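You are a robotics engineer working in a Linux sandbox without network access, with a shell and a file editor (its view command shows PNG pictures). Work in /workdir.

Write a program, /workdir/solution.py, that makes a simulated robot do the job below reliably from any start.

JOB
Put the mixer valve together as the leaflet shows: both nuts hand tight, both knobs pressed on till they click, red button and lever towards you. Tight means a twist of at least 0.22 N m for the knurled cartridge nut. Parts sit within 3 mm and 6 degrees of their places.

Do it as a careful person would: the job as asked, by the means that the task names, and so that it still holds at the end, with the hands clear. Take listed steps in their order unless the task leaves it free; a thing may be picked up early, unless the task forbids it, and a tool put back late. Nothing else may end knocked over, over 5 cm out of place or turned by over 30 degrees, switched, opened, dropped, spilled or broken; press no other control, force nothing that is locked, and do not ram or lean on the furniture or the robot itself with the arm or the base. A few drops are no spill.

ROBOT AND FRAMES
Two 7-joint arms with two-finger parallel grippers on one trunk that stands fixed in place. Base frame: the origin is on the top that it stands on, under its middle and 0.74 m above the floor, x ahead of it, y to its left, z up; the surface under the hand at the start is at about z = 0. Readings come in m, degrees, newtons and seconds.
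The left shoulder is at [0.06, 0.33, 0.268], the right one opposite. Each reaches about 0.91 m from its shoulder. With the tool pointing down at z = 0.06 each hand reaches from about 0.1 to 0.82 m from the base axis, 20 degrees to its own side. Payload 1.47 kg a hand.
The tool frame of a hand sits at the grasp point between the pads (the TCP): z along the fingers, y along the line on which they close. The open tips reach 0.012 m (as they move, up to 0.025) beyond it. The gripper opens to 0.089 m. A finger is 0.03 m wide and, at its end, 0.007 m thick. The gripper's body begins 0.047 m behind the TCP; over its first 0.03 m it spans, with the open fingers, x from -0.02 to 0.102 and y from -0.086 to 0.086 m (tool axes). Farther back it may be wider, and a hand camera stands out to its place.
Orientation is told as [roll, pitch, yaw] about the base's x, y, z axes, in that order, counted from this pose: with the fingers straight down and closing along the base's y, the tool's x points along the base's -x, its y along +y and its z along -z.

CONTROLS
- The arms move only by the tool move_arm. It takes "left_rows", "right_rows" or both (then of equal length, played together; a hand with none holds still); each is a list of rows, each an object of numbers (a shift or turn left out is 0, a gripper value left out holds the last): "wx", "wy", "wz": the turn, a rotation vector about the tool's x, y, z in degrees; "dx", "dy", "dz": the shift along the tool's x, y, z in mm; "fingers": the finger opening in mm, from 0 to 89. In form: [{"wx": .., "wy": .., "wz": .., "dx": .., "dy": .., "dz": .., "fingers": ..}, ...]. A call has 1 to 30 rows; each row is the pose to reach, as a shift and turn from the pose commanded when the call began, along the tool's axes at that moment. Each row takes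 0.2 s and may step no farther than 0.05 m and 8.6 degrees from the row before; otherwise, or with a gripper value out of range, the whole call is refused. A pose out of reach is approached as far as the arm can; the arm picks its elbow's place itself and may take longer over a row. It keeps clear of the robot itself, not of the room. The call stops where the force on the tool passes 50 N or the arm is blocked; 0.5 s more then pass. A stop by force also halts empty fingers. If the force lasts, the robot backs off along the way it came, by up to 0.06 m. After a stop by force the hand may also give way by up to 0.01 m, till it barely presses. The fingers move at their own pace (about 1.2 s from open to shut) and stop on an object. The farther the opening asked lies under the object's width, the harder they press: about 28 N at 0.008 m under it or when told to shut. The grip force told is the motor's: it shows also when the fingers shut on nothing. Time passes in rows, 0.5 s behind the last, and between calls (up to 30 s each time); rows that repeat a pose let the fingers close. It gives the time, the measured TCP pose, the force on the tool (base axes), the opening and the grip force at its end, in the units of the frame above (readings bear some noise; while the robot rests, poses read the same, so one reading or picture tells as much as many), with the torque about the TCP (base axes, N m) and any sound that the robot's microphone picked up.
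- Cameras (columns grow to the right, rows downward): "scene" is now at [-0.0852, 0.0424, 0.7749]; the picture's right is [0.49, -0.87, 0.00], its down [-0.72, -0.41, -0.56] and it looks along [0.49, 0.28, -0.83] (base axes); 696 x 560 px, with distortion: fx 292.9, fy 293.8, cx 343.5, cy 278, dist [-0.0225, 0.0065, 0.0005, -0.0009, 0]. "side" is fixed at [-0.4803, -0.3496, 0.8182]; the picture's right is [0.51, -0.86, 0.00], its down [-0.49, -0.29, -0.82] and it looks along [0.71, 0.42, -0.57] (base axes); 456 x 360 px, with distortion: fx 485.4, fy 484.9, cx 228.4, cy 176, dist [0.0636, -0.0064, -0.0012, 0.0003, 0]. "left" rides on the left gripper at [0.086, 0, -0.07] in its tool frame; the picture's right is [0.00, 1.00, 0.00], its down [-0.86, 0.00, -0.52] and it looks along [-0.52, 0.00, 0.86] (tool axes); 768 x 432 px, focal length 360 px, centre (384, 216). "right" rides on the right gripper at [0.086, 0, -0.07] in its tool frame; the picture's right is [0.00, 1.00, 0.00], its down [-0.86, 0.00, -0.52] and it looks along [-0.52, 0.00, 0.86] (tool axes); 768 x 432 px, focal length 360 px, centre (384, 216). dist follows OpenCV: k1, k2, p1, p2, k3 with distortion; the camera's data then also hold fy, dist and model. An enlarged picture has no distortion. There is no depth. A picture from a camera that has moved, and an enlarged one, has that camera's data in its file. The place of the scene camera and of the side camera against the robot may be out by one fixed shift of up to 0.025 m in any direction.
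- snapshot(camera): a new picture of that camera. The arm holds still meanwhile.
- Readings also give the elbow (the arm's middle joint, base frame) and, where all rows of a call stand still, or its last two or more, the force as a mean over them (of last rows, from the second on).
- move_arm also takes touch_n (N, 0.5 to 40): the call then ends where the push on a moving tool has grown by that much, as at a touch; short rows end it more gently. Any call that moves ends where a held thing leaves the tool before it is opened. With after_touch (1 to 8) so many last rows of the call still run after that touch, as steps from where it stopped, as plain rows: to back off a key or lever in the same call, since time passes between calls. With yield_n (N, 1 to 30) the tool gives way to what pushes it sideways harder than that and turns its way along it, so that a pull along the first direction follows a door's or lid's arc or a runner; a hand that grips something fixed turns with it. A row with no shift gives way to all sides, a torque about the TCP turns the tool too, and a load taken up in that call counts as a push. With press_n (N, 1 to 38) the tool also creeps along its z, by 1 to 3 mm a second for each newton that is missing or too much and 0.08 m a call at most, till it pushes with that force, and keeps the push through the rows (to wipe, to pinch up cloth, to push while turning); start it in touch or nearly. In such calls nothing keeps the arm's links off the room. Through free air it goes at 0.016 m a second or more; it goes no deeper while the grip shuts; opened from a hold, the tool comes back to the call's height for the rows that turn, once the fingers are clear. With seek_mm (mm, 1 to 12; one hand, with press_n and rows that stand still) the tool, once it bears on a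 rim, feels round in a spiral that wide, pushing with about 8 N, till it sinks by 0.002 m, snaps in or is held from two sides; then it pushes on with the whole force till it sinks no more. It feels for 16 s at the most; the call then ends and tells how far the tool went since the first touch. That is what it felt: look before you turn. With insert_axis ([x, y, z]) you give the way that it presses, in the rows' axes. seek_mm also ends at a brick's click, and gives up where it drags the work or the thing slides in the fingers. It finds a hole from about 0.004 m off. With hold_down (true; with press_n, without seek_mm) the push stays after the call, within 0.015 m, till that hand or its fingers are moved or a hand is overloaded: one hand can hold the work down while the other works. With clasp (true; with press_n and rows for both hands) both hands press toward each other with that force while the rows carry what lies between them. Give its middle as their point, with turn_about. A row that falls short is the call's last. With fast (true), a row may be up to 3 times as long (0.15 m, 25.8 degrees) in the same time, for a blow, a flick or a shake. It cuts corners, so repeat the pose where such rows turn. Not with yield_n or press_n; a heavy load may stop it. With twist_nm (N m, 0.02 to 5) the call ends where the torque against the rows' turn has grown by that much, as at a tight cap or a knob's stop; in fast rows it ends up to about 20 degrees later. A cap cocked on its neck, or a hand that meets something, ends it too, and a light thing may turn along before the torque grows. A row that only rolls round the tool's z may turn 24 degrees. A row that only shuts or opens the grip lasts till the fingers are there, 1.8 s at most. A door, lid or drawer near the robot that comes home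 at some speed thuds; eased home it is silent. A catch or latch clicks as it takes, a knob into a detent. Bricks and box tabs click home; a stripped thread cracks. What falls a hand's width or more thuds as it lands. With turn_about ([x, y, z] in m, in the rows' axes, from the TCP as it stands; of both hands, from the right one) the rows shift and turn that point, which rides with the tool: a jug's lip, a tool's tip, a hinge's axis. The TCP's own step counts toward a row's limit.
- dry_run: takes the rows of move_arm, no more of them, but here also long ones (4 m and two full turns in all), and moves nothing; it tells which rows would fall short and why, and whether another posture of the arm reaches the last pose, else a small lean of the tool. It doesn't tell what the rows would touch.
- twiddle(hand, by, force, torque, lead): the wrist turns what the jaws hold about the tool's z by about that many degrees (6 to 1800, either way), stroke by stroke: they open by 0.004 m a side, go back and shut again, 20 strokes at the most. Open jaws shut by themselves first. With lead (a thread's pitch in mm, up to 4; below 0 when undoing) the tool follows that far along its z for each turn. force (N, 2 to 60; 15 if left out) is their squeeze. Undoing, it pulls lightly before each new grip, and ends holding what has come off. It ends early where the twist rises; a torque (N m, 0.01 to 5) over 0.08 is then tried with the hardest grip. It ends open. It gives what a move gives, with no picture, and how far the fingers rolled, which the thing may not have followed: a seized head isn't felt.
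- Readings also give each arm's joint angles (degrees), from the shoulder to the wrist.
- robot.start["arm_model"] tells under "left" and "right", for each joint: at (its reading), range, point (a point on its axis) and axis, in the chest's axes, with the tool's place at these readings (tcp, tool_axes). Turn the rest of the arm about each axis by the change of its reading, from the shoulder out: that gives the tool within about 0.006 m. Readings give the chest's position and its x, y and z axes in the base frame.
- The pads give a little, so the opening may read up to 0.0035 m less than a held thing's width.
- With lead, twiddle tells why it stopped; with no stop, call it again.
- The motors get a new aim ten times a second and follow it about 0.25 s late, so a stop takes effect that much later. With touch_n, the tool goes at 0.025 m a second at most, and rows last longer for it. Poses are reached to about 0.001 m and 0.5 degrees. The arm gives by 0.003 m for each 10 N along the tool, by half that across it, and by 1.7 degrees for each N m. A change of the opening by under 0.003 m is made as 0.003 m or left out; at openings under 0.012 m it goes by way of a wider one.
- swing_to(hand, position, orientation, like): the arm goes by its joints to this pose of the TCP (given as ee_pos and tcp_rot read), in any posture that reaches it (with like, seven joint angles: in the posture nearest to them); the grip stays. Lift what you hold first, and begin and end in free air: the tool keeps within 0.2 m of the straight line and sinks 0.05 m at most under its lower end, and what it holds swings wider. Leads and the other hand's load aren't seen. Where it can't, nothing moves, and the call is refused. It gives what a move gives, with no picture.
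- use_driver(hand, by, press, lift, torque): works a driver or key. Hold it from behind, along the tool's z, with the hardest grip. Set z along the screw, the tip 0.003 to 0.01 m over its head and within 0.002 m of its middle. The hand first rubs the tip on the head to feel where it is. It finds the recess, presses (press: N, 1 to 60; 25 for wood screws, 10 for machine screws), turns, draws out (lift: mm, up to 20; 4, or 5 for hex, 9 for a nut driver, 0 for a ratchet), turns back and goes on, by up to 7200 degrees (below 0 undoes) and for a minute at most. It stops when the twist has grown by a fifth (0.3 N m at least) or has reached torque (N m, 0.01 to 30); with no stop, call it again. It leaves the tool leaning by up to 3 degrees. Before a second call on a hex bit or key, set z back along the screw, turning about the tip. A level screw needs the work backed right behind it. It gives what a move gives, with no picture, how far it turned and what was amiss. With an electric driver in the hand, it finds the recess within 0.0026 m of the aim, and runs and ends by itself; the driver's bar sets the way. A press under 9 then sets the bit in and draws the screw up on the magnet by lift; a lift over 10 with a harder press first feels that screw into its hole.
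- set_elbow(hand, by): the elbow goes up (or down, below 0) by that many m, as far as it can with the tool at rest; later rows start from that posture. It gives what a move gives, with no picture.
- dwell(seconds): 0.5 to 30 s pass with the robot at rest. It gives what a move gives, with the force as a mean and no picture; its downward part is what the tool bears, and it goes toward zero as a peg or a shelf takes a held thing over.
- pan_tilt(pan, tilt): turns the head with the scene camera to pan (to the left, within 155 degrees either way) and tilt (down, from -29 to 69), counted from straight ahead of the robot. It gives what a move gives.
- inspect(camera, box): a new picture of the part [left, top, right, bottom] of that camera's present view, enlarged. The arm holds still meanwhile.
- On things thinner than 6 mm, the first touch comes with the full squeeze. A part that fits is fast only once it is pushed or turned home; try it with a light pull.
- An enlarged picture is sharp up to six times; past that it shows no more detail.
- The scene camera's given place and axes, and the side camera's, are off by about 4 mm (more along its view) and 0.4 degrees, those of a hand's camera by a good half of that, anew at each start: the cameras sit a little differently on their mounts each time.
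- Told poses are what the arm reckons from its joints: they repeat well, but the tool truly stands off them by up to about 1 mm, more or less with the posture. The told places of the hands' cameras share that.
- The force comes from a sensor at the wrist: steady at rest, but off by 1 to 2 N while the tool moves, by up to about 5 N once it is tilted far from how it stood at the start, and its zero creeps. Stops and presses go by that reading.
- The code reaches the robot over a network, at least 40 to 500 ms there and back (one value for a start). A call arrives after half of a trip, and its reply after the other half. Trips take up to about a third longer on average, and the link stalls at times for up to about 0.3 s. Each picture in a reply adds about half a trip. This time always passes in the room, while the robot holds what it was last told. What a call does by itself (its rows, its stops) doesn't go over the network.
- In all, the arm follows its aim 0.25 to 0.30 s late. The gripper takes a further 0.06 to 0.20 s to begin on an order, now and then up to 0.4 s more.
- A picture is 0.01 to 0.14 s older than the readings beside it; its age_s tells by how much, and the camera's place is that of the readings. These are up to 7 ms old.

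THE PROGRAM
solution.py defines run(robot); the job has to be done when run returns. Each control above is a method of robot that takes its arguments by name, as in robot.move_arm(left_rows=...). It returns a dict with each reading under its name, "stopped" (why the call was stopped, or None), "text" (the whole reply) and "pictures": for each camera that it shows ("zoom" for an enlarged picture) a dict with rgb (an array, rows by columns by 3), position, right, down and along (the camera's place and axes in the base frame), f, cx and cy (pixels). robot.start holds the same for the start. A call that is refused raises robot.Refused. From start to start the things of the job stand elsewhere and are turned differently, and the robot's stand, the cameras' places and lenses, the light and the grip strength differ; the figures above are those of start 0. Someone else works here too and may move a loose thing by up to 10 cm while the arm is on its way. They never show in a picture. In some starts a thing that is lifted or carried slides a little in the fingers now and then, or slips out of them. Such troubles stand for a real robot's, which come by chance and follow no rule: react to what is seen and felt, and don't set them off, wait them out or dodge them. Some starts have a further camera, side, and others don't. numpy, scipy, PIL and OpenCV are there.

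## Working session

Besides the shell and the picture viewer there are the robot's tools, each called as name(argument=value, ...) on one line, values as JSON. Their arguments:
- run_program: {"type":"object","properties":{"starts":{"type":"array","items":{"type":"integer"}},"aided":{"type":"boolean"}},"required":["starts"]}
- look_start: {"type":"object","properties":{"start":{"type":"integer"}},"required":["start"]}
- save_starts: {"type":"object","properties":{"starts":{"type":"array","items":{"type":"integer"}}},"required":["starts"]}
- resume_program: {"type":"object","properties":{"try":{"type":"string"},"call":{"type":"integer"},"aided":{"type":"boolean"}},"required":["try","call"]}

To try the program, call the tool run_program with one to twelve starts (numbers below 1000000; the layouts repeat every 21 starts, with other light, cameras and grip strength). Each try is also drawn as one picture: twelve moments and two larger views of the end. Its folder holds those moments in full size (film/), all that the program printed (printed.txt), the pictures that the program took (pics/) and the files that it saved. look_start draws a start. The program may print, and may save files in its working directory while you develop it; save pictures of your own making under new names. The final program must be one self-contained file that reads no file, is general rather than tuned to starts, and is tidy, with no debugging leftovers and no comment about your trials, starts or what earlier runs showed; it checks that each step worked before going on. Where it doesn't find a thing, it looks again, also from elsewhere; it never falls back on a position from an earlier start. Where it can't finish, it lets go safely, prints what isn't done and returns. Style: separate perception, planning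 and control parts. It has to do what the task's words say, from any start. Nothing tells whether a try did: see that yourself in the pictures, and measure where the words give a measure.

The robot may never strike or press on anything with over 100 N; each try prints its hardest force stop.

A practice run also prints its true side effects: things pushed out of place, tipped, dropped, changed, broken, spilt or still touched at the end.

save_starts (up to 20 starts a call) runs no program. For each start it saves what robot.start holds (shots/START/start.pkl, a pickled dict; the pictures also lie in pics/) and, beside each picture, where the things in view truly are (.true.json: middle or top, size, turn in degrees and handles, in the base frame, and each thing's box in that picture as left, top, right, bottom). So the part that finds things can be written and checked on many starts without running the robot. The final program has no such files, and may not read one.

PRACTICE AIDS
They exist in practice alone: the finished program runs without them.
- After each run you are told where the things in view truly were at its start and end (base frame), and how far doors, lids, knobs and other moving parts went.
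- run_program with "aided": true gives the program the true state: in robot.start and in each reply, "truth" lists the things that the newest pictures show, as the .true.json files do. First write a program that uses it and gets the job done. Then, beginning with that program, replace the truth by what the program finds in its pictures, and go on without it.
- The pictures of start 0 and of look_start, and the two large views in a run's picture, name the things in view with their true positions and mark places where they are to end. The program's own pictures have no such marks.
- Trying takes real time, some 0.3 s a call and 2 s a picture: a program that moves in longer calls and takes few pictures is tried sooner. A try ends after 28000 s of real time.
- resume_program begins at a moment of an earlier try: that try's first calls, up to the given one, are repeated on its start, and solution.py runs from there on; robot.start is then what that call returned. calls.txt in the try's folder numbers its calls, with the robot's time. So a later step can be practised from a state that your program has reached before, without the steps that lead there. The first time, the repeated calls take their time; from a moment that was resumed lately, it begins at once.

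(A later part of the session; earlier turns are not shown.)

View /tmp/m1.png

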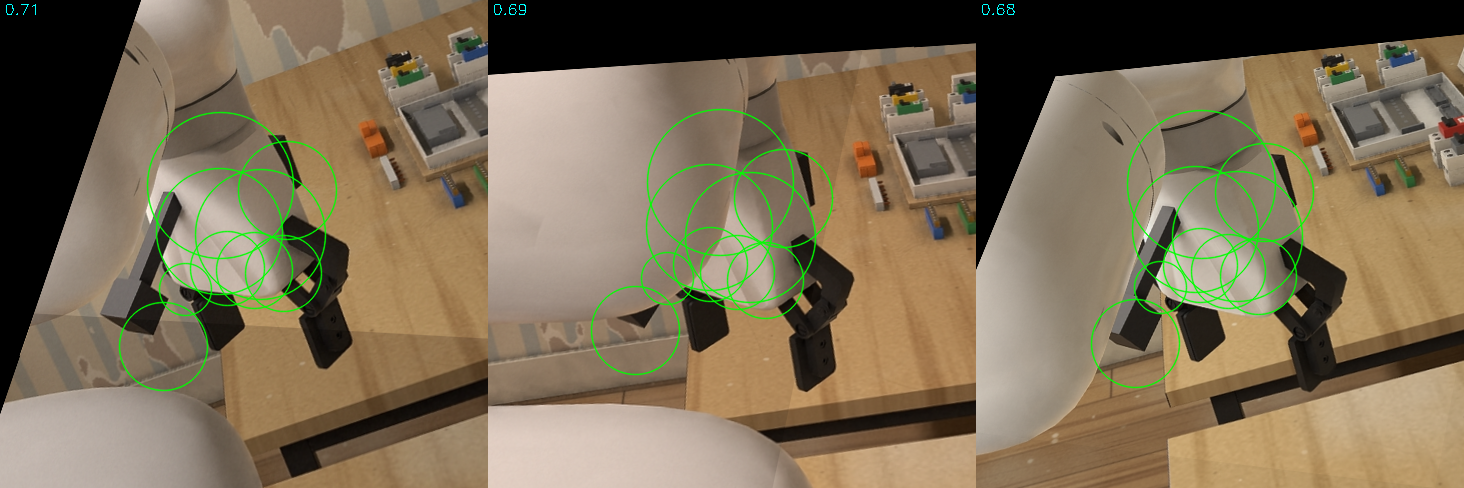

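```bash
cd /workdir; wc -l src/*.py tools/*.py; cat src/a_*.py src/b_*.py
```

```text
   106 src/a_geometry.py
   260 src/b_shapes.py
   233 src/c_vision.py
   415 src/d_find.py
   126 src/e_kin.py
   203 src/f_world.py
   317 src/g_plan.py
   134 src/h_arm.py
   550 src/i_job.py
     4 tools/build.py
    50 tools/dev.py
    25 tools/drops.py
    15 tools/lg.py
    86 tools/meas.py
    14 tools/mont.py
    52 tools/prof.py
    46 tools/sim.py
    89 tools/wrap.py
    49 tools/x_drop.py
  2774 total
"""Assembles the mixer valve in the leaflet's order, with two arms and their cameras.

Lengths are in mm, angles in degrees, poses are 4 x 4 matrices in the base frame.
The valve's own frame has its origin on the bench under its middle, x from the red to the
blue pipe end and y to the back. A part's frame has its origin in the middle of its foot.
"""
import itertools
from dataclasses import dataclass
from functools import cached_property, lru_cache

import cv2
import numpy as np
from scipy.optimize import least_squares
from scipy.sparse.csgraph import dijkstra
from scipy.spatial.distance import cdist
from scipy.spatial.transform import Rotation

cv2.setNumThreads(1)

# =============================================================================
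# Geometry
# =============================================================================

UP = np.array([0.0, 0.0, 1.0])
inv = np.linalg.inv
norm = np.linalg.norm


def shift(x=0.0, y=0.0, z=0.0):
    pose = np.eye(4)
    pose[:3, 3] = x, y, z
    return pose


def turn(x=0.0, y=0.0, z=0.0):
    """The pose of a rotation vector."""
    pose = np.eye(4)
    pose[:3, :3] = Rotation.from_rotvec(np.radians([x, y, z])).as_matrix()
    return pose


def nudge(six):
    """The pose of a shift followed by a rotation vector."""
    return shift(*six[:3]) @ turn(*six[3:])


def as_six(pose):
    return np.r_[pose[:3, 3], np.degrees(Rotation.from_matrix(pose[:3, :3]).as_rotvec())]


def frame(x, y, z, origin):
    """A pose from three nearly square axes."""
    u, _, vt = np.linalg.svd(np.column_stack([x, y, z]))
    pose = shift(*origin)
    pose[:3, :3] = u @ vt
    return pose


def apply(pose, points):
    return np.asarray(points) @ pose[:3, :3].T + pose[:3, 3]


def place(pose):
    return pose[:3, 3]


def heading(vector):
    return float(np.degrees(np.arctan2(vector[1], vector[0])))


def yaw_of(pose):
    return heading(pose[:3, 0])


def tilt_of(pose):
    return float(np.degrees(np.arccos(np.clip(pose[2, 2], -1, 1))))


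def wrap(angle):
    return (angle + 180) % 360 - 180


def apart(a, b):
    """The level distance between two poses."""
    return float(norm(place(a)[:2] - place(b)[:2]))


def disc(reach, step):
    """Level offsets on a grid, up to a distance."""
    line = np.arange(-int(reach / step), int(reach / step) + 1) * float(step)
    x, y = (a.ravel() for a in np.meshgrid(line, line))
    return np.c_[x, y, 0 * x][np.hypot(x, y) <= reach + 0.45 * step]


DOWN = turn(y=180)


def upright_tool(position, yaw):
    """The tool pose with the fingers straight down."""
    return shift(*position) @ turn(z=yaw) @ DOWN


def finger_reach(opening):
    """How far the finger tips stand beyond the TCP; they swing on 55 mm links."""
    return float(np.sqrt(55.0 ** 2 - (opening / 2 - 9) ** 2) - 30)

# =============================================================================
# Shapes of the valve and its parts
# =============================================================================

RED, BLUE, BRASS, GREY, DARK, CHROME, ANY = range(7)
LIFT_OFF = 0.15  # sight lines start this far outside a surface


def ring_points(radius, count):
    """Points on a level circle, with the outward and the forward direction at each."""
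    angle = (np.arange(count) + 0.5) * 2 * np.pi / count
    out = np.c_[np.cos(angle), np.sin(angle), np.zeros(count)]
    return radius * out, out, np.cross(UP, out)


def spread(start, end, spacing):
    """Points along a line, clear of its ends."""
    count = max(1, round(norm(np.subtract(end, start)) / spacing))
    return np.linspace(start, end, 2 * count + 1)[1::2]


def rows_of(*columns):
    """A table with one row for each point of the first column."""
    return np.column_stack([np.broadcast_to(c, (len(columns[0]), np.shape(c)[-1])) for c in columns])


def box_distance(points, low, high):
    gap = np.maximum(low - points, points - high)
    return np.minimum(gap.max(-1), 0) + norm(np.maximum(gap, 0), axis=-1)


class Lathe:
    """A body of revolution. Its profile lists (radius, height, paint of the face that follows),
    outward along the foot, up the outside and inward along the top."""

    def __init__(self, *profile, pose=shift()):
        self.pose = pose
        self.corners = np.array([corner[:2] for corner in profile], float)
        self.paints = [corner[2] for corner in profile]
        self.ends = np.roll(self.corners, -1, axis=0)
        run = self.ends - self.corners
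        self.normals = run[:, ::-1] * [1, -1] / norm(run, axis=1)[:, None]
        self.radius, top = self.corners.max(0)
        self.low = np.array([-self.radius, -self.radius, self.corners[:, 1].min()])
        self.high = np.array([self.radius, self.radius, top])
        cells = (self.corners - [0, self.low[2]]) * 20
        self.section = np.zeros(cells.max(0).astype(int)[::-1] + 3, np.uint8)
        cv2.fillPoly(self.section, [np.round(cells + [0, 1]).astype(np.int32)], 1)

    def contains(self, p):
        row = np.clip((p[..., 2] - self.low[2]) * 20 + 1.5, 0, self.section.shape[0] - 1)
        column = np.minimum(np.hypot(p[..., 0], p[..., 1]) * 20 + 0.5, self.section.shape[1] - 1)
        return self.section[row.astype(int), column.astype(int)] > 0

    def distance(self, p):
        radial = np.hypot(p[..., 0], p[..., 1]) - self.radius
        axial = np.maximum(self.low[2] - p[..., 2], p[..., 2] - self.high[2])
        return np.minimum(np.maximum(radial, axial), 0) + np.hypot(np.maximum(radial, 0), np.maximum(axial, 0))

    def creases(self, spacing):
        for (radius, z), (nr, nz) in zip(self.corners, self.normals + np.roll(self.normals, 1, axis=0)):
            if radius > 0:
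                points, out, forward = ring_points(radius, max(10, round(6.3 * radius / spacing)))
                yield rows_of(points + z * UP, (nr * out + nz * UP) / np.hypot(nr, nz), forward)

    def outlines(self, eye, spacing):
        level = np.hypot(eye[0], eye[1])
        for (r0, z0), (r1, z1) in zip(self.corners, self.ends):
            if abs(r0 - r1) < 0.2 and z1 - z0 > 3 and level > r0:
                for side in (-1, 1):
                    angle = np.arctan2(eye[1], eye[0]) + side * np.arccos(r0 / level)
                    out = np.array([np.cos(angle), np.sin(angle), 0])
                    yield rows_of(spread(r0 * out + z0 * UP, r0 * out + z1 * UP, spacing), out, UP)

    def skin(self, spacing):
        for start, end, (nr, nz), paint in zip(self.corners, self.ends, self.normals, self.paints):
            for radius, z in spread(start, end, spacing) if paint != ANY else ():
                points, out, _ = ring_points(radius, max(4, round(6.3 * radius / spacing)))
                yield rows_of(points + z * UP, nr * out + nz * UP, [paint])


def rod(radius, bottom, top, paint, pose=shift()):
    return Lathe((0, bottom, paint), (radius, bottom, paint), (radius, top, paint), (0, top, ANY), pose=pose)


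class Block:
    """A box, perhaps with upright holes (x, y, radius)."""

    def __init__(self, low, high, paint=ANY, sides=None, holes=(), pose=shift()):
        self.low, self.high = np.array(low, float), np.array(high, float)
        self.paints = [paint if sides is None else sides] * 2 + [paint]
        self.holes, self.pose = holes, pose

    def in_hole(self, p, margin=0.0):
        found = np.zeros(p.shape[:-1], bool)
        for x, y, radius in self.holes:
            found |= np.hypot(p[..., 0] - x, p[..., 1] - y) < radius + margin
        return found

    def contains(self, p):
        return ((p > self.low) & (p < self.high)).all(-1) & ~self.in_hole(p)

    def distance(self, p):
        return box_distance(p, self.low, self.high)

    def creases(self, spacing):
        for axis, signs in itertools.product(range(3), itertools.product((-1, 1), repeat=2)):
            out, forward = np.insert(signs, axis, 0), np.eye(3)[axis]
            start, end = np.where(out > 0, self.high, self.low), np.where(out < 0, self.low, self.high)
            if norm(end - start) > 2:
                yield rows_of(spread(start, end, spacing), out / np.sqrt(2), forward)
        for (x, y, radius), (z, side) in itertools.product(self.holes, ((self.low[2], -1), (self.high[2], 1))):
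            points, out, forward = ring_points(radius, round(6.3 * radius / spacing))
            yield rows_of(points + [x, y, z], (side * UP - out) / np.sqrt(2), forward)

    def outlines(self, eye, spacing):
        return ()

    def skin(self, spacing):
        for axis, (corner, side) in itertools.product(range(3), ((self.low, -1), (self.high, 1))):
            if self.paints[axis] != ANY:
                lines = [[corner[k]] if k == axis else spread(self.low[k], self.high[k], spacing) for k in range(3)]
                points = np.array(list(itertools.product(*lines)))
                yield rows_of(points[~self.in_hole(points, 1)], side * np.eye(3)[axis], [self.paints[axis]])


def moved_rows(pose, table):
    """Rows of point, outward direction and forward direction or paint, in another frame."""
    table = table.copy()
    table[:, :3] = apply(pose, table[:, :3])
    for k in range(3, table.shape[1] - 2, 3):
        table[:, k:k + 3] = table[:, k:k + 3] @ pose[:3, :3].T
    return table


class Body:
    """A rigid thing made of lathes and blocks."""

    def __init__(self, *pieces, spacing=1.5):
        self.pieces, self.spacing = pieces, spacing
        self.backs = [inv(piece.pose) for piece in pieces]
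        corners = np.vstack([apply(p.pose, list(itertools.product(*zip(p.low, p.high)))) for p in pieces])
        self.low, self.high = corners.min(0), corners.max(0)
        self.middle = (self.low + self.high) / 2
        self.size = norm(self.high - self.low) / 2

    def contains(self, points):
        return np.any([p.contains(apply(back, points)) for p, back in zip(self.pieces, self.backs)], axis=0)

    def distance(self, points):
        return np.min([p.distance(apply(back, points)) for p, back in zip(self.pieces, self.backs)], axis=0)

    @cached_property
    def creases(self):
        table = np.vstack([moved_rows(p.pose, rows) for p in self.pieces for rows in p.creases(self.spacing)])
        return table[~self.contains(table[:, :3] + LIFT_OFF * table[:, 3:6])]

    @cached_property
    def corners(self):
        """A few points that outline the body."""
        return self.creases[np.unique((self.creases[:, :3] / 4).round(), axis=0, return_index=True)[1], :3]

    @cached_property
    def skin(self):
        """Painted points; a later piece covers an earlier one."""
        table = np.zeros((0, 7))
        for piece, back in zip(self.pieces, self.backs):
            table = table[~piece.contains(apply(back, table[:, :3] - LIFT_OFF * table[:, 3:6]))]
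            table = np.vstack([table] + [moved_rows(piece.pose, rows) for rows in piece.skin(2 * self.spacing)])
        return table

    def blocks(self, points, eye):
        """Whether the body stands between each point and the eye."""
        way = eye - points + 1e-9
        one, other = (self.low - points) / way, (self.high - points) / way
        enter = np.maximum(np.minimum(one, other).max(1), 0.3 / norm(way, axis=1))
        leave = np.minimum(np.maximum(one, other).min(1), 1)
        hit = enter < leave
        shares = enter[hit, None] + (leave - enter)[hit, None] * np.linspace(0.05, 1, 32) ** 2
        hit[hit] = self.contains(points[hit, None] + way[hit, None] * shares[..., None]).any(1)
        return hit

    def in_sight(self, table, eye):
        return table[~self.blocks(table[:, :3] + LIFT_OFF * table[:, 3:6], eye)]

    def edges_from(self, eye, most=10000):
        outlines = [moved_rows(p.pose, rows) for p, back in zip(self.pieces, self.backs)
                    for rows in p.outlines(apply(back, eye), self.spacing)]
        table = np.vstack([self.creases] + outlines)
        return self.in_sight(table[::1 + len(table) // most], eye)

    def skin_from(self, eye, up, most):
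        """Painted points in sight. Chrome counts as grey where it mirrors the ceiling."""
        way = eye - self.skin[:, :3]
        way /= norm(way, axis=1)[:, None]
        facing = (way * self.skin[:, 3:6]).sum(1)
        table = self.skin.copy()
        table[(table[:, 6] == CHROME) & (2 * facing * (table[:, 3:6] @ up) - way @ up > 0.3), 6] = GREY
        groups = [table[(table[:, 6] == paint) & (facing > 0.2)] for paint in range(CHROME)]
        return self.in_sight(np.vstack([group[::1 + len(group) // most] for group in groups]), eye)


def cartridge_body(paint, *band):
    return Body(Lathe((0, 0, paint), (10.9, 0, ANY), (12, 3.2, ANY), (12, 4.8, paint), *band,
                      (12, 20.4, ANY), (12, 21.9, paint), (11.9, 26.4, paint), (9, 26.4, paint),
                      (9, 41, paint), (8.1, 42.6, paint), (0, 42.6, ANY)),
                Lathe((0, 42, ANY), (3.95, 42, BRASS), (3.95, 60.8, BRASS), (3, 62.5, BRASS), (0, 62.5, ANY)))


WHITE_CARTRIDGE = cartridge_body(GREY, (12, 8.0, ANY), (12, 17.0, ANY))
BLUE_CARTRIDGE = cartridge_body(BLUE)
NUT = Body(Lathe((15.5, 0, BRASS), (17.65, 0, BRASS), (17.65, 14.6, BRASS), (16.95, 16, BRASS),
                 (9.65, 16, BRASS), (9.65, 9.3, BRASS), (15.5, 9.3, BRASS)))
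STOP_RING = Body(Lathe((10.25, 0, RED), (14.75, 0, RED), (14.75, 8.9, RED), (10.25, 8.9, RED),
                       (9.3, 7.5, RED), (9.3, 1.4, RED)))
SLEEVE = Body(Lathe((19.3, 0, CHROME), (21.1, 0, CHROME), (21.1, 45, CHROME), (19.3, 45, ANY),
                    (18.45, 43.6, DARK), (18.45, 1.4, ANY)))
FACE_PLATE = Body(Block((-88, -28, 0), (88, 28, 8), GREY, ANY, holes=[(-42, 0, 21.9), (42, 0, 21.9)]),
                  rod(5.9, 7.6, 8, ANY, shift(76)), rod(5.9, 7.6, 8, RED, shift(-76, 12)),
                  rod(5.9, 7.6, 8, BLUE, shift(-76, -12)), spacing=2.0)
BARE_KNOB = Body(Lathe((6.3, 0, CHROME), (20.7, 0, CHROME), (20.7, 27.4, ANY), (19.5, 29, CHROME), (0, 29, ANY),
                       (0, 17, ANY), (4.1, 17, ANY), (4.1, 2.2, ANY)))
TEMPERATURE_KNOB = Body(*BARE_KNOB.pieces, Block((-4.4, -25.7, 17.5), (4.4, -12.3, 30.5), RED))
LEVER_KNOB = Body(*BARE_KNOB.pieces, Block((-1.2, -19, 28.6), (1.2, -4, 29), ANY),
                  rod(3.9, 19, 47.7, CHROME, shift(z=22.3) @ turn(x=90)))

BORE_X = 42.0
MOUTHS = np.array([[-BORE_X, 0, 73], [BORE_X, 0, 73]])
BOSS = ((12.25, 48, ANY), (15, 48, BRASS), (15, 73, BRASS), (13.5, 73, BRASS), (12.25, 71.7, BRASS))
POST = ((0, 48, ANY), (5, 48, BRASS), (5, 67, BRASS), (3.9, 68, BRASS), (0, 68, ANY))
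VALVE_TOP = Body(*[Lathe(*BOSS, pose=shift(x)) for x in (-BORE_X, BORE_X)],
                 *[Lathe(*POST, pose=shift(x)) for x in (-75, 0, 75)])
VALVE = Body(Block((-134, -55, 0), (134, 55, 16)), Block((-81, -22, 16), (81, 22, 48), BRASS),
             Block((-12, 22, 21), (12, 40, 45)), *VALVE_TOP.pieces,
             *[rod(4, 16, 23, ANY, shift(x, y)) for x in (-68, 68) for y in (-34, 34)],
             *[rod(radius, near, far, paint, shift(z=33) @ turn(y=90 * side))
               for side, cap in ((-1, RED), (1, BLUE))
               for radius, near, far, paint in ((11.5, 81, 95, ANY), (7.5, 95, 118, ANY), (8.3, 118, 132, cap))],
             spacing=2.0)
PLATE_REST = Body(Block((-73, -160, 0), (-55, -104, 12)), Block((75, -160, 0), (93, -104, 12)),
                  Block((-55, -142, 0), (75, -122, 12)))

SHEET = shift(y=-96) @ turn(x=60.5)
LEAFLET = Body(Block((-210, 0, -2), (210, 304, 0), GREY, ANY, pose=SHEET), spacing=8.0)
EASEL = Body(Block((-216, -6, -60), (216, 310, 6), pose=SHEET), Block((-216, -20, 0), (216, 105, 130)))
WALL = Body(Block((-1500, -20, -100), (1500, 300, 1500)))
ARM_FOOT = Body(rod(64, 0, 18, ANY), rod(49, 0, 170, ANY), Block((-115, -30, 0), (-40, 30, 80)))
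STAND = Body(rod(51, 0, 46, ANY), rod(39, 46, 90, ANY), Block((-106, -28, 83), (75, 28, 108)),
             rod(37, 83, 108, ANY, shift(-72)))
POLE = Body(rod(22, 0, 680, ANY))
POLE_POSE = shift(-12, 0, 105) @ turn(y=-10)


def fingers_body(opening):
    """The two fingers in the tool frame."""
    tip, pad = finger_reach(opening), opening / 2
    sizes = ((15.5, pad, pad + 9, tip - 16, tip + 0.5), (15.5, pad, pad + 14, tip - 42, tip - 16),
             (18, pad - 2, pad + 36, -60, tip - 38))
    return Body(*[Block((-x, inner, back), (x, outer, front), pose=turn(z=side))
                  for side in (0, 180) for x, inner, outer, back, front in sizes])
```

```bash
cd /workdir; cat src/e_*.py src/f_*.py
```

```text
# =============================================================================
# Planning: the arms' kinematics and the room they take up
# =============================================================================

# Balls that fill the right arm with all joints at zero: link, centre from the base, radius.
LINK_BALLS = np.array([
    (1, 0, 0, 200, 50), (1, 0, 0, 265, 56), (1, 0, 45, 268, 54),
    (2, 0, 88, 268, 55), (2, 0, 85, 330, 52), (2, 0, 60, 385, 55), (2, 0, 15, 430, 54),
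    (3, 0, 0, 490, 48), (3, 25, 0, 530, 50), (3, 52, 0, 561, 52),
    (4, 52, -40, 561, 48), (4, 52, -75, 561, 50), (4, 25, -78, 625, 50), (4, 0, -70, 680, 50),
    (4, -20, -30, 700, 50), (4, -25, 0, 725, 48),
    (5, -25, 0, 775, 44), (5, -25, -35, 820, 48), (5, -25, -65, 860, 44), (5, -25, -65, 903, 44),
    (6, -25, -10, 903, 44), (6, -65, 0, 900, 44), (6, -101, 0, 890, 46), (6, -101, 0, 930, 46),
    (6, -101, 0, 975, 44)], float)
SHOULDER_BALLS = slice(0, 6)
WRIST_BALLS = slice(19, None)  # with those of the hand, which follow
JOINT_COSTS = np.array([1.0, 1.0, 0.8, 0.8, 0.5, 0.5, 0.3])


def hand_balls(opening):
    """Balls that fill the gripper, in the tool frame: centre and radius."""
    tip, pad = finger_reach(opening), opening / 2
    balls = [(0, 0, -132, 45), (0, 18, -98, 40), (0, -18, -98, 40), (0, 25, -70, 24), (0, -25, -70, 24),
             (0, 0, -70, 24), (-50, 0, -100, 32), (86, 0, -72, 26), (55, 0, -92, 16)]
    for side in (-1, 1):
        balls += [(x, side * (pad + 3.5), tip - back, 3.5) for x in (-11.5, 0, 11.5) for back in (3.5, 11)]
        balls += [(x, side * (pad + 6), tip - back, 6.5) for x in (-9, 9) for back in (21, 32)]
        balls += [(x, side * (pad + 12), tip - 46, 12) for x in (-5, 5)]
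        balls += [(0, side * (pad + 22), tip - 64, 19), (0, side * (pad + 22), tip - 88, 20)]
    return np.array(balls, float)


def part_balls(part):
    """A row of balls round a part."""
    body = part.kind.body
    half = (body.high - body.low) / 2
    count = int(np.ceil(half.max() / np.median(half)))
    way = np.eye(3)[half.argmax()] * half.max()
    centres = apply(part.pose, np.linspace(body.middle - way, body.middle + way, 2 * count + 1)[1::2])
    return np.c_[centres, np.full(count, 1.2 * np.median(half))]


def carried(poses, balls):
    """Balls at each of several poses."""
    centres = balls[:, :3] @ np.swapaxes(poses[..., :3, :3], -1, -2) + poses[..., None, :3, 3]
    return np.concatenate([centres, np.broadcast_to(balls[:, 3:], centres.shape[:-1] + (1,))], axis=-1)


class Kinematics:
    """One arm's joints. All methods work on stacks of joint angles or poses."""

    def __init__(self, start, hand):
        model = start["arm_model"][hand]
        chest = frame(*start["chest axes"], 1000 * np.array(start["chest position"]))
        self.side = 1 if hand == "right" else -1
        self.limits = np.array(model["range"], float)
        self.limits[3, 0] = 25  # a straighter elbow or wrist can't guide the tool
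        self.limits[5] = 5, 150
        self.points, self.axes = np.zeros((2, 7, 3))
        unwound = chest
        for k, (point, axis, angle) in enumerate(zip(1000 * np.array(model["point"]), model["axis"], model["at"])):
            axis = np.array(axis) / norm(axis)
            self.points[k], self.axes[k] = apply(unwound, point), unwound[:3, :3] @ axis
            unwound = unwound @ shift(*point) @ turn(*(-angle * axis)) @ shift(*-point)
        self.tool = unwound @ frame(*model["tool_axes"], 1000 * np.array(model["tcp"]))
        self.base = self.points[0] * [1, 1, 0]

    def links(self, angles):
        """How each link is moved from where it is with all joints at zero."""
        joints = np.zeros((len(angles), 7, 4, 4))
        turns = Rotation.from_rotvec((np.radians(angles)[..., None] * self.axes).reshape(-1, 3))
        joints[..., :3, :3] = turns.as_matrix().reshape(-1, 7, 3, 3)
        joints[..., :3, 3] = self.points - (joints[..., :3, :3] @ self.points[..., None])[..., 0]
        joints[..., 3, 3] = 1
        for k in range(1, 7):
            joints[:, k] = joints[:, k - 1] @ joints[:, k]
        return joints

    def poses(self, angles):
        return self.links(np.atleast_2d(angles))[:, 6] @ self.tool

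    def balls(self, angles, tool):
        """The balls of the links, followed by those that ride with the tool."""
        links = self.links(np.atleast_2d(angles))
        centres = np.c_[LINK_BALLS[:, 1:4] * [1, self.side, 1] + self.base, np.ones(len(LINK_BALLS))]
        balls = (links[:, LINK_BALLS[:, 0].astype(int) - 1] @ centres[..., None])[..., 0]
        balls[..., 3] = LINK_BALLS[:, 4]
        return np.concatenate([balls, carried(links[:, 6] @ self.tool, tool)], axis=1)

    def slack(self, angles):
        """How far the joints keep from their limits."""
        return np.minimum(angles - self.limits[:, 0], self.limits[:, 1] - angles).min(-1)

    def seeds(self, poses, posture):
        """A posture, turned toward each pose at the shoulder and at the wrist."""
        way = poses[:, :3, 3] - self.base
        own = place(self.poses(posture)[0]) - self.base
        angles = np.tile(np.array(posture, float), (len(poses), 1))
        angles[:, 0] = wrap(angles[:, 0] + self.side * (np.degrees(np.arctan2(way[:, 1], way[:, 0])) - heading(own)))
        tools = self.poses(angles)
        left = np.swapaxes(tools[:, :3, :3], 1, 2) @ poses[:, :3, :3]
        roll = np.degrees(np.arctan2(left[:, 1, 0] - left[:, 0, 1], left[:, 0, 0] + left[:, 1, 1]))
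        angles[:, 6] = wrap(angles[:, 6] + roll * np.sign(self.axes[6] @ self.tool[:3, 2]))
        return angles

    def solve(self, poses, seeds):
        """Joint angles near the seeds for the poses, with the upper arm's twist kept; NaN where there are none."""
        angles = np.array(seeds, float)
        busy = np.arange(len(angles))
        for _ in range(20):
            if not len(busy):
                break
            links = self.links(angles[busy])
            tools = links[:, 6] @ self.tool
            twist = Rotation.from_matrix(poses[busy, :3, :3] @ np.swapaxes(tools[:, :3, :3], 1, 2)).as_rotvec()
            miss = np.c_[poses[busy, :3, 3] - tools[:, :3, 3], 300 * twist]
            axes = (links[..., :3, :3] @ self.axes[..., None])[..., 0]
            points = (links[..., :3, :3] @ self.points[..., None])[..., 0] + links[..., :3, 3]
            rates = np.concatenate([np.cross(axes, tools[:, None, :3, 3] - points), 300 * axes], axis=2)
            rates[:, 2] = 0
            damped = np.swapaxes(rates, 1, 2) @ rates + 20 * np.eye(6)
            step = np.degrees(rates @ np.linalg.solve(damped, miss[..., None]))
            angles[busy] += step[..., 0] / np.maximum(1, abs(step).max(1) / 25)
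            busy = busy[abs(miss).max(1) > 0.3]
        angles[busy] = np.nan
        return angles
# =============================================================================
# Planning: what stands in the way
# =============================================================================

AMPLE = 50.0  # wider gaps count as this wide
BULKY = 20.0  # balls wider than this fill the arm and the gripper's body, and only roughly


class World:
    """What is known of the bench, and the arms that work on it."""

    def __init__(self, arms, valve, leaflet, wall):
        self.arms, self.valve, self.leaflet, self.wall = arms, valve, leaflet, wall
        self.loose, self.mounted = [], []

    def other(self, arm):
        return next(a for a in self.arms if a is not arm)

    def fixtures(self):
        return [(VALVE, self.valve), (EASEL, self.leaflet), (WALL, self.wall), (STAND, shift()), (POLE, POLE_POSE),
                *[(ARM_FOOT, shift(*arm.kin.base)) for arm in self.arms]]

    def screens(self, valve=None):
        """The valve and what is mounted on it, perhaps at another reckoning of its pose."""
        valve = self.valve if valve is None else valve
        return [(VALVE, valve)] + [(part.kind.body, valve @ inv(self.valve) @ part.pose) for part in self.mounted]

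    def things(self, without=()):
        parts = [part.shape for part in self.loose + self.mounted if part not in without]
        return self.fixtures() + [(PLATE_REST, self.valve)] + parts

    def clearance(self, arm, without=(), other_balls=None):
        """A function that tells how far each stack of the arm's balls keeps from everything else."""
        things = self.things(without)
        others = self.other(arm).balls() if other_balls is None else other_balls

        def gaps(balls):
            own = ball_gaps(balls[:, WRIST_BALLS], balls[:, SHOULDER_BALLS]) + 12
            moving = balls[:, 2:]
            flat = moving.reshape(-1, 4)
            to_other = (cdist(flat[:, :3], others[:, :3]) - others[:, 3]).min(1) - flat[:, 3]
            return np.minimum(np.minimum(room_round(flat, things), to_other).reshape(moving.shape[:2]).min(1), own)

        return gaps

    def visible(self, eye, points, balls=None):
        """Which points neither the valve, its surroundings nor an arm hides from the eye."""
        balls = np.vstack([arm.balls() for arm in self.arms]) if balls is None else balls
        flat = points.reshape(-1, 3)
        seen = ~behind_balls(eye, flat, balls)
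        for body, pose in self.fixtures() + [part.shape for part in self.mounted]:
            back = inv(pose)
            seen[seen] = ~body.blocks(apply(back, flat[seen]), apply(back, eye))
        return seen.reshape(points.shape[:-1])


def room_round(balls, things, most=AMPLE):
    """The gap between each ball and the nearest thing."""
    gap = np.full(len(balls), float(most))
    for body, pose in things:
        near = np.flatnonzero(norm(balls[:, :3] - apply(pose, body.middle), axis=1) - body.size - balls[:, 3] < gap)
        local = apply(inv(pose), balls[near, :3])
        close = box_distance(local, body.low, body.high) - balls[near, 3] < gap[near]
        if close.any():
            near = near[close]
            gap[near] = np.minimum(gap[near], body.distance(local[close]) - balls[near, 3])
    return gap


def ball_gaps(ones, others):
    """The least gap between two sets of balls, stack by stack."""
    distance = norm(ones[..., :, None, :3] - others[..., None, :, :3], axis=-1)
    return (distance - ones[..., :, None, 3] - others[..., None, :, 3]).min((-1, -2))


def swollen(balls, margin):
    return balls + [0, 0, 0, margin] * (balls[..., 3:] > BULKY)


def lowest(balls):
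    return (balls[..., 2] - balls[..., 3]).min(-1)


def behind_balls(eye, points, balls):
    ways = (points - eye) / norm(points - eye, axis=1)[:, None]
    centres = balls[:, :3] - eye
    tangent = (centres ** 2).sum(1) - balls[:, 3] ** 2
    return (ways @ centres[tangent > 0].T > np.sqrt(tangent[tangent > 0])).any(1)


# =============================================================================
# Planning: routes through free air
# =============================================================================

PLAIN = (0, 0, 0, 130, 0, 45, 0)
DRAWN_IN = ((170, 420), (260, 400), (200, 630))  # radius and height of the tool
STRETCHED = ((300, 220), (420, 220), (430, 420), (600, 280))
CARRY_FLOOR = 60.0  # routes stay above parts that may not have been seen


def stations(kin, rings, wrists):
    """Postures with the tool upright, all round the base, at the given (radius, height) and wrist angles."""
    poses = np.array([upright_tool(kin.base + [radius, 0, height], 180) for radius, height in rings])
    ahead = kin.solve(poses, kin.seeds(poses, PLAIN))
    return np.array([[shoulder, *angles[1:6], wrist] for angles in ahead[kin.slack(ahead) > 3]
                     for shoulder in range(-165, 166, 15) for wrist in wrists])


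def raised(kin, angles):
    """Postures with the tool straight above where it is."""
    poses = np.array([shift(z=rise) for rise in (70, 150, 250)]) @ kin.poses(angles)
    found = kin.solve(poses, [angles] * 3)
    return found[kin.slack(found) > 3]


def between(one, other):
    return np.linspace(one, other, 3 + int(norm((other - one) * JOINT_COSTS) / 2.2))


def plan_route(world, arm, goal, margin, other_balls=None):
    """Postures from the arm's present one to the goal, or None. The margin may shrink toward both ends."""
    kin, tool, gaps = arm.kin, arm.tool_balls(), world.clearance(arm, other_balls=other_balls)

    def room(angles):
        balls = kin.balls(angles, tool)
        return np.minimum(gaps(balls), lowest(balls) - CARRY_FLOOR)

    ends = np.array([arm.angles, goal])
    end_room = room(ends) - 2

    def free(angles):
        away = cdist(angles * JOINT_COSTS, ends * JOINT_COSTS)
        needed = np.minimum((end_room + 0.5 * np.maximum(away - 4, 0)).min(1), margin)
        return (room(angles) >= needed) & ~(arm.shuns(angles) & (away[:, 0] > 24))

    if free(between(*ends)).all():
        return ends
    nodes = np.vstack([raised(kin, ends[0]), raised(kin, ends[1]), stations(kin, DRAWN_IN + STRETCHED, ends[:, 6])])
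    nodes = np.vstack([ends, nodes[free(nodes)]])
    lengths = cdist(nodes * JOINT_COSTS, nodes * JOINT_COSTS)
    lengths = lengths + 25 + lengths ** 2 / 600
    checked = set()
    for _ in range(200):
        total, before = dijkstra(lengths, indices=1, return_predecessors=True)
        if np.isinf(total[0]):
            break
        path = [0]
        while path[-1] != 1:
            path.append(before[path[-1]])
        for edge in set(zip(path, path[1:])) - checked:
            if free(between(*nodes[list(edge)])).all():
                checked.add(edge)
            else:
                lengths[edge] = lengths[edge[::-1]] = np.inf
        if checked.issuperset(zip(path, path[1:])):
            return nodes[path]
    return None


def swings(kin, one, other):
    """The stops on a way between two postures, so that the tool never strays far from a straight line."""
    tools = kin.poses(np.linspace(one, other, 9))[:, :3, 3]
    astray = norm(tools - np.linspace(tools[0], tools[-1], 9), axis=1).max()
    if astray < 120 and tools[:, 2].min() > tools[[0, -1], 2].min() - 25:
        return [other]
    return swings(kin, one, (one + other) / 2) + swings(kin, (one + other) / 2, other)


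def rests(world, arm, merit):
    """The arm's present posture and its drawn-in ones, best first; `merit` judges stacks of its balls."""
    angles = stations(arm.kin, DRAWN_IN, [arm.angles[6]])
    clear = world.clearance(arm)(arm.kin.balls(angles, arm.tool_balls())) > 25
    angles = np.vstack([arm.angles, angles[clear]])
    ways = norm((angles - arm.angles) * JOINT_COSTS, axis=1)
    return angles[np.argsort(0.1 * ways + 10 * (ways > 0) - merit(arm.kin.balls(angles, arm.tool_balls())))]


def plan_travel(world, approach):
    """A route for the other arm to step aside, and one for this arm to the top of an approach; or None."""
    arm, other = approach.arm, world.other(approach.arm)
    work, way = (arm.kin.balls(angles, arm.tool_balls()).reshape(-1, 4) for angles in (
        [approach.angles, approach.low_angles], np.linspace(arm.angles, approach.angles, 8)))

    def merit(balls):
        room = ball_gaps(balls, work)
        return 2 * np.minimum(room, 45) + 0.5 * np.clip(room, 0, 100) + 0.4 * np.clip(ball_gaps(balls, way), -40, 60)

    choices = []
    for rest in rests(world, other, merit):
        if len(choices) < 5 and all(abs(rest - chosen).max() > 35 for chosen in choices):
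            choices.append(rest)
    for margin, rest in itertools.product((25, 10), choices):
        balls = other.kin.balls(rest, other.tool_balls())[0]
        route = plan_route(world, arm, approach.angles, margin, balls) if ball_gaps(balls, work) > 6 else None
        aside = plan_route(world, other, rest, margin) if route is not None else None
        if aside is not None:
            return aside, route
    return None


def column(arm):
    """The balls of an arm that can't be moved out of the way."""
    return np.array([[*arm.kin.base[:2], height, 62] for height in range(200, 560, 60)])
```

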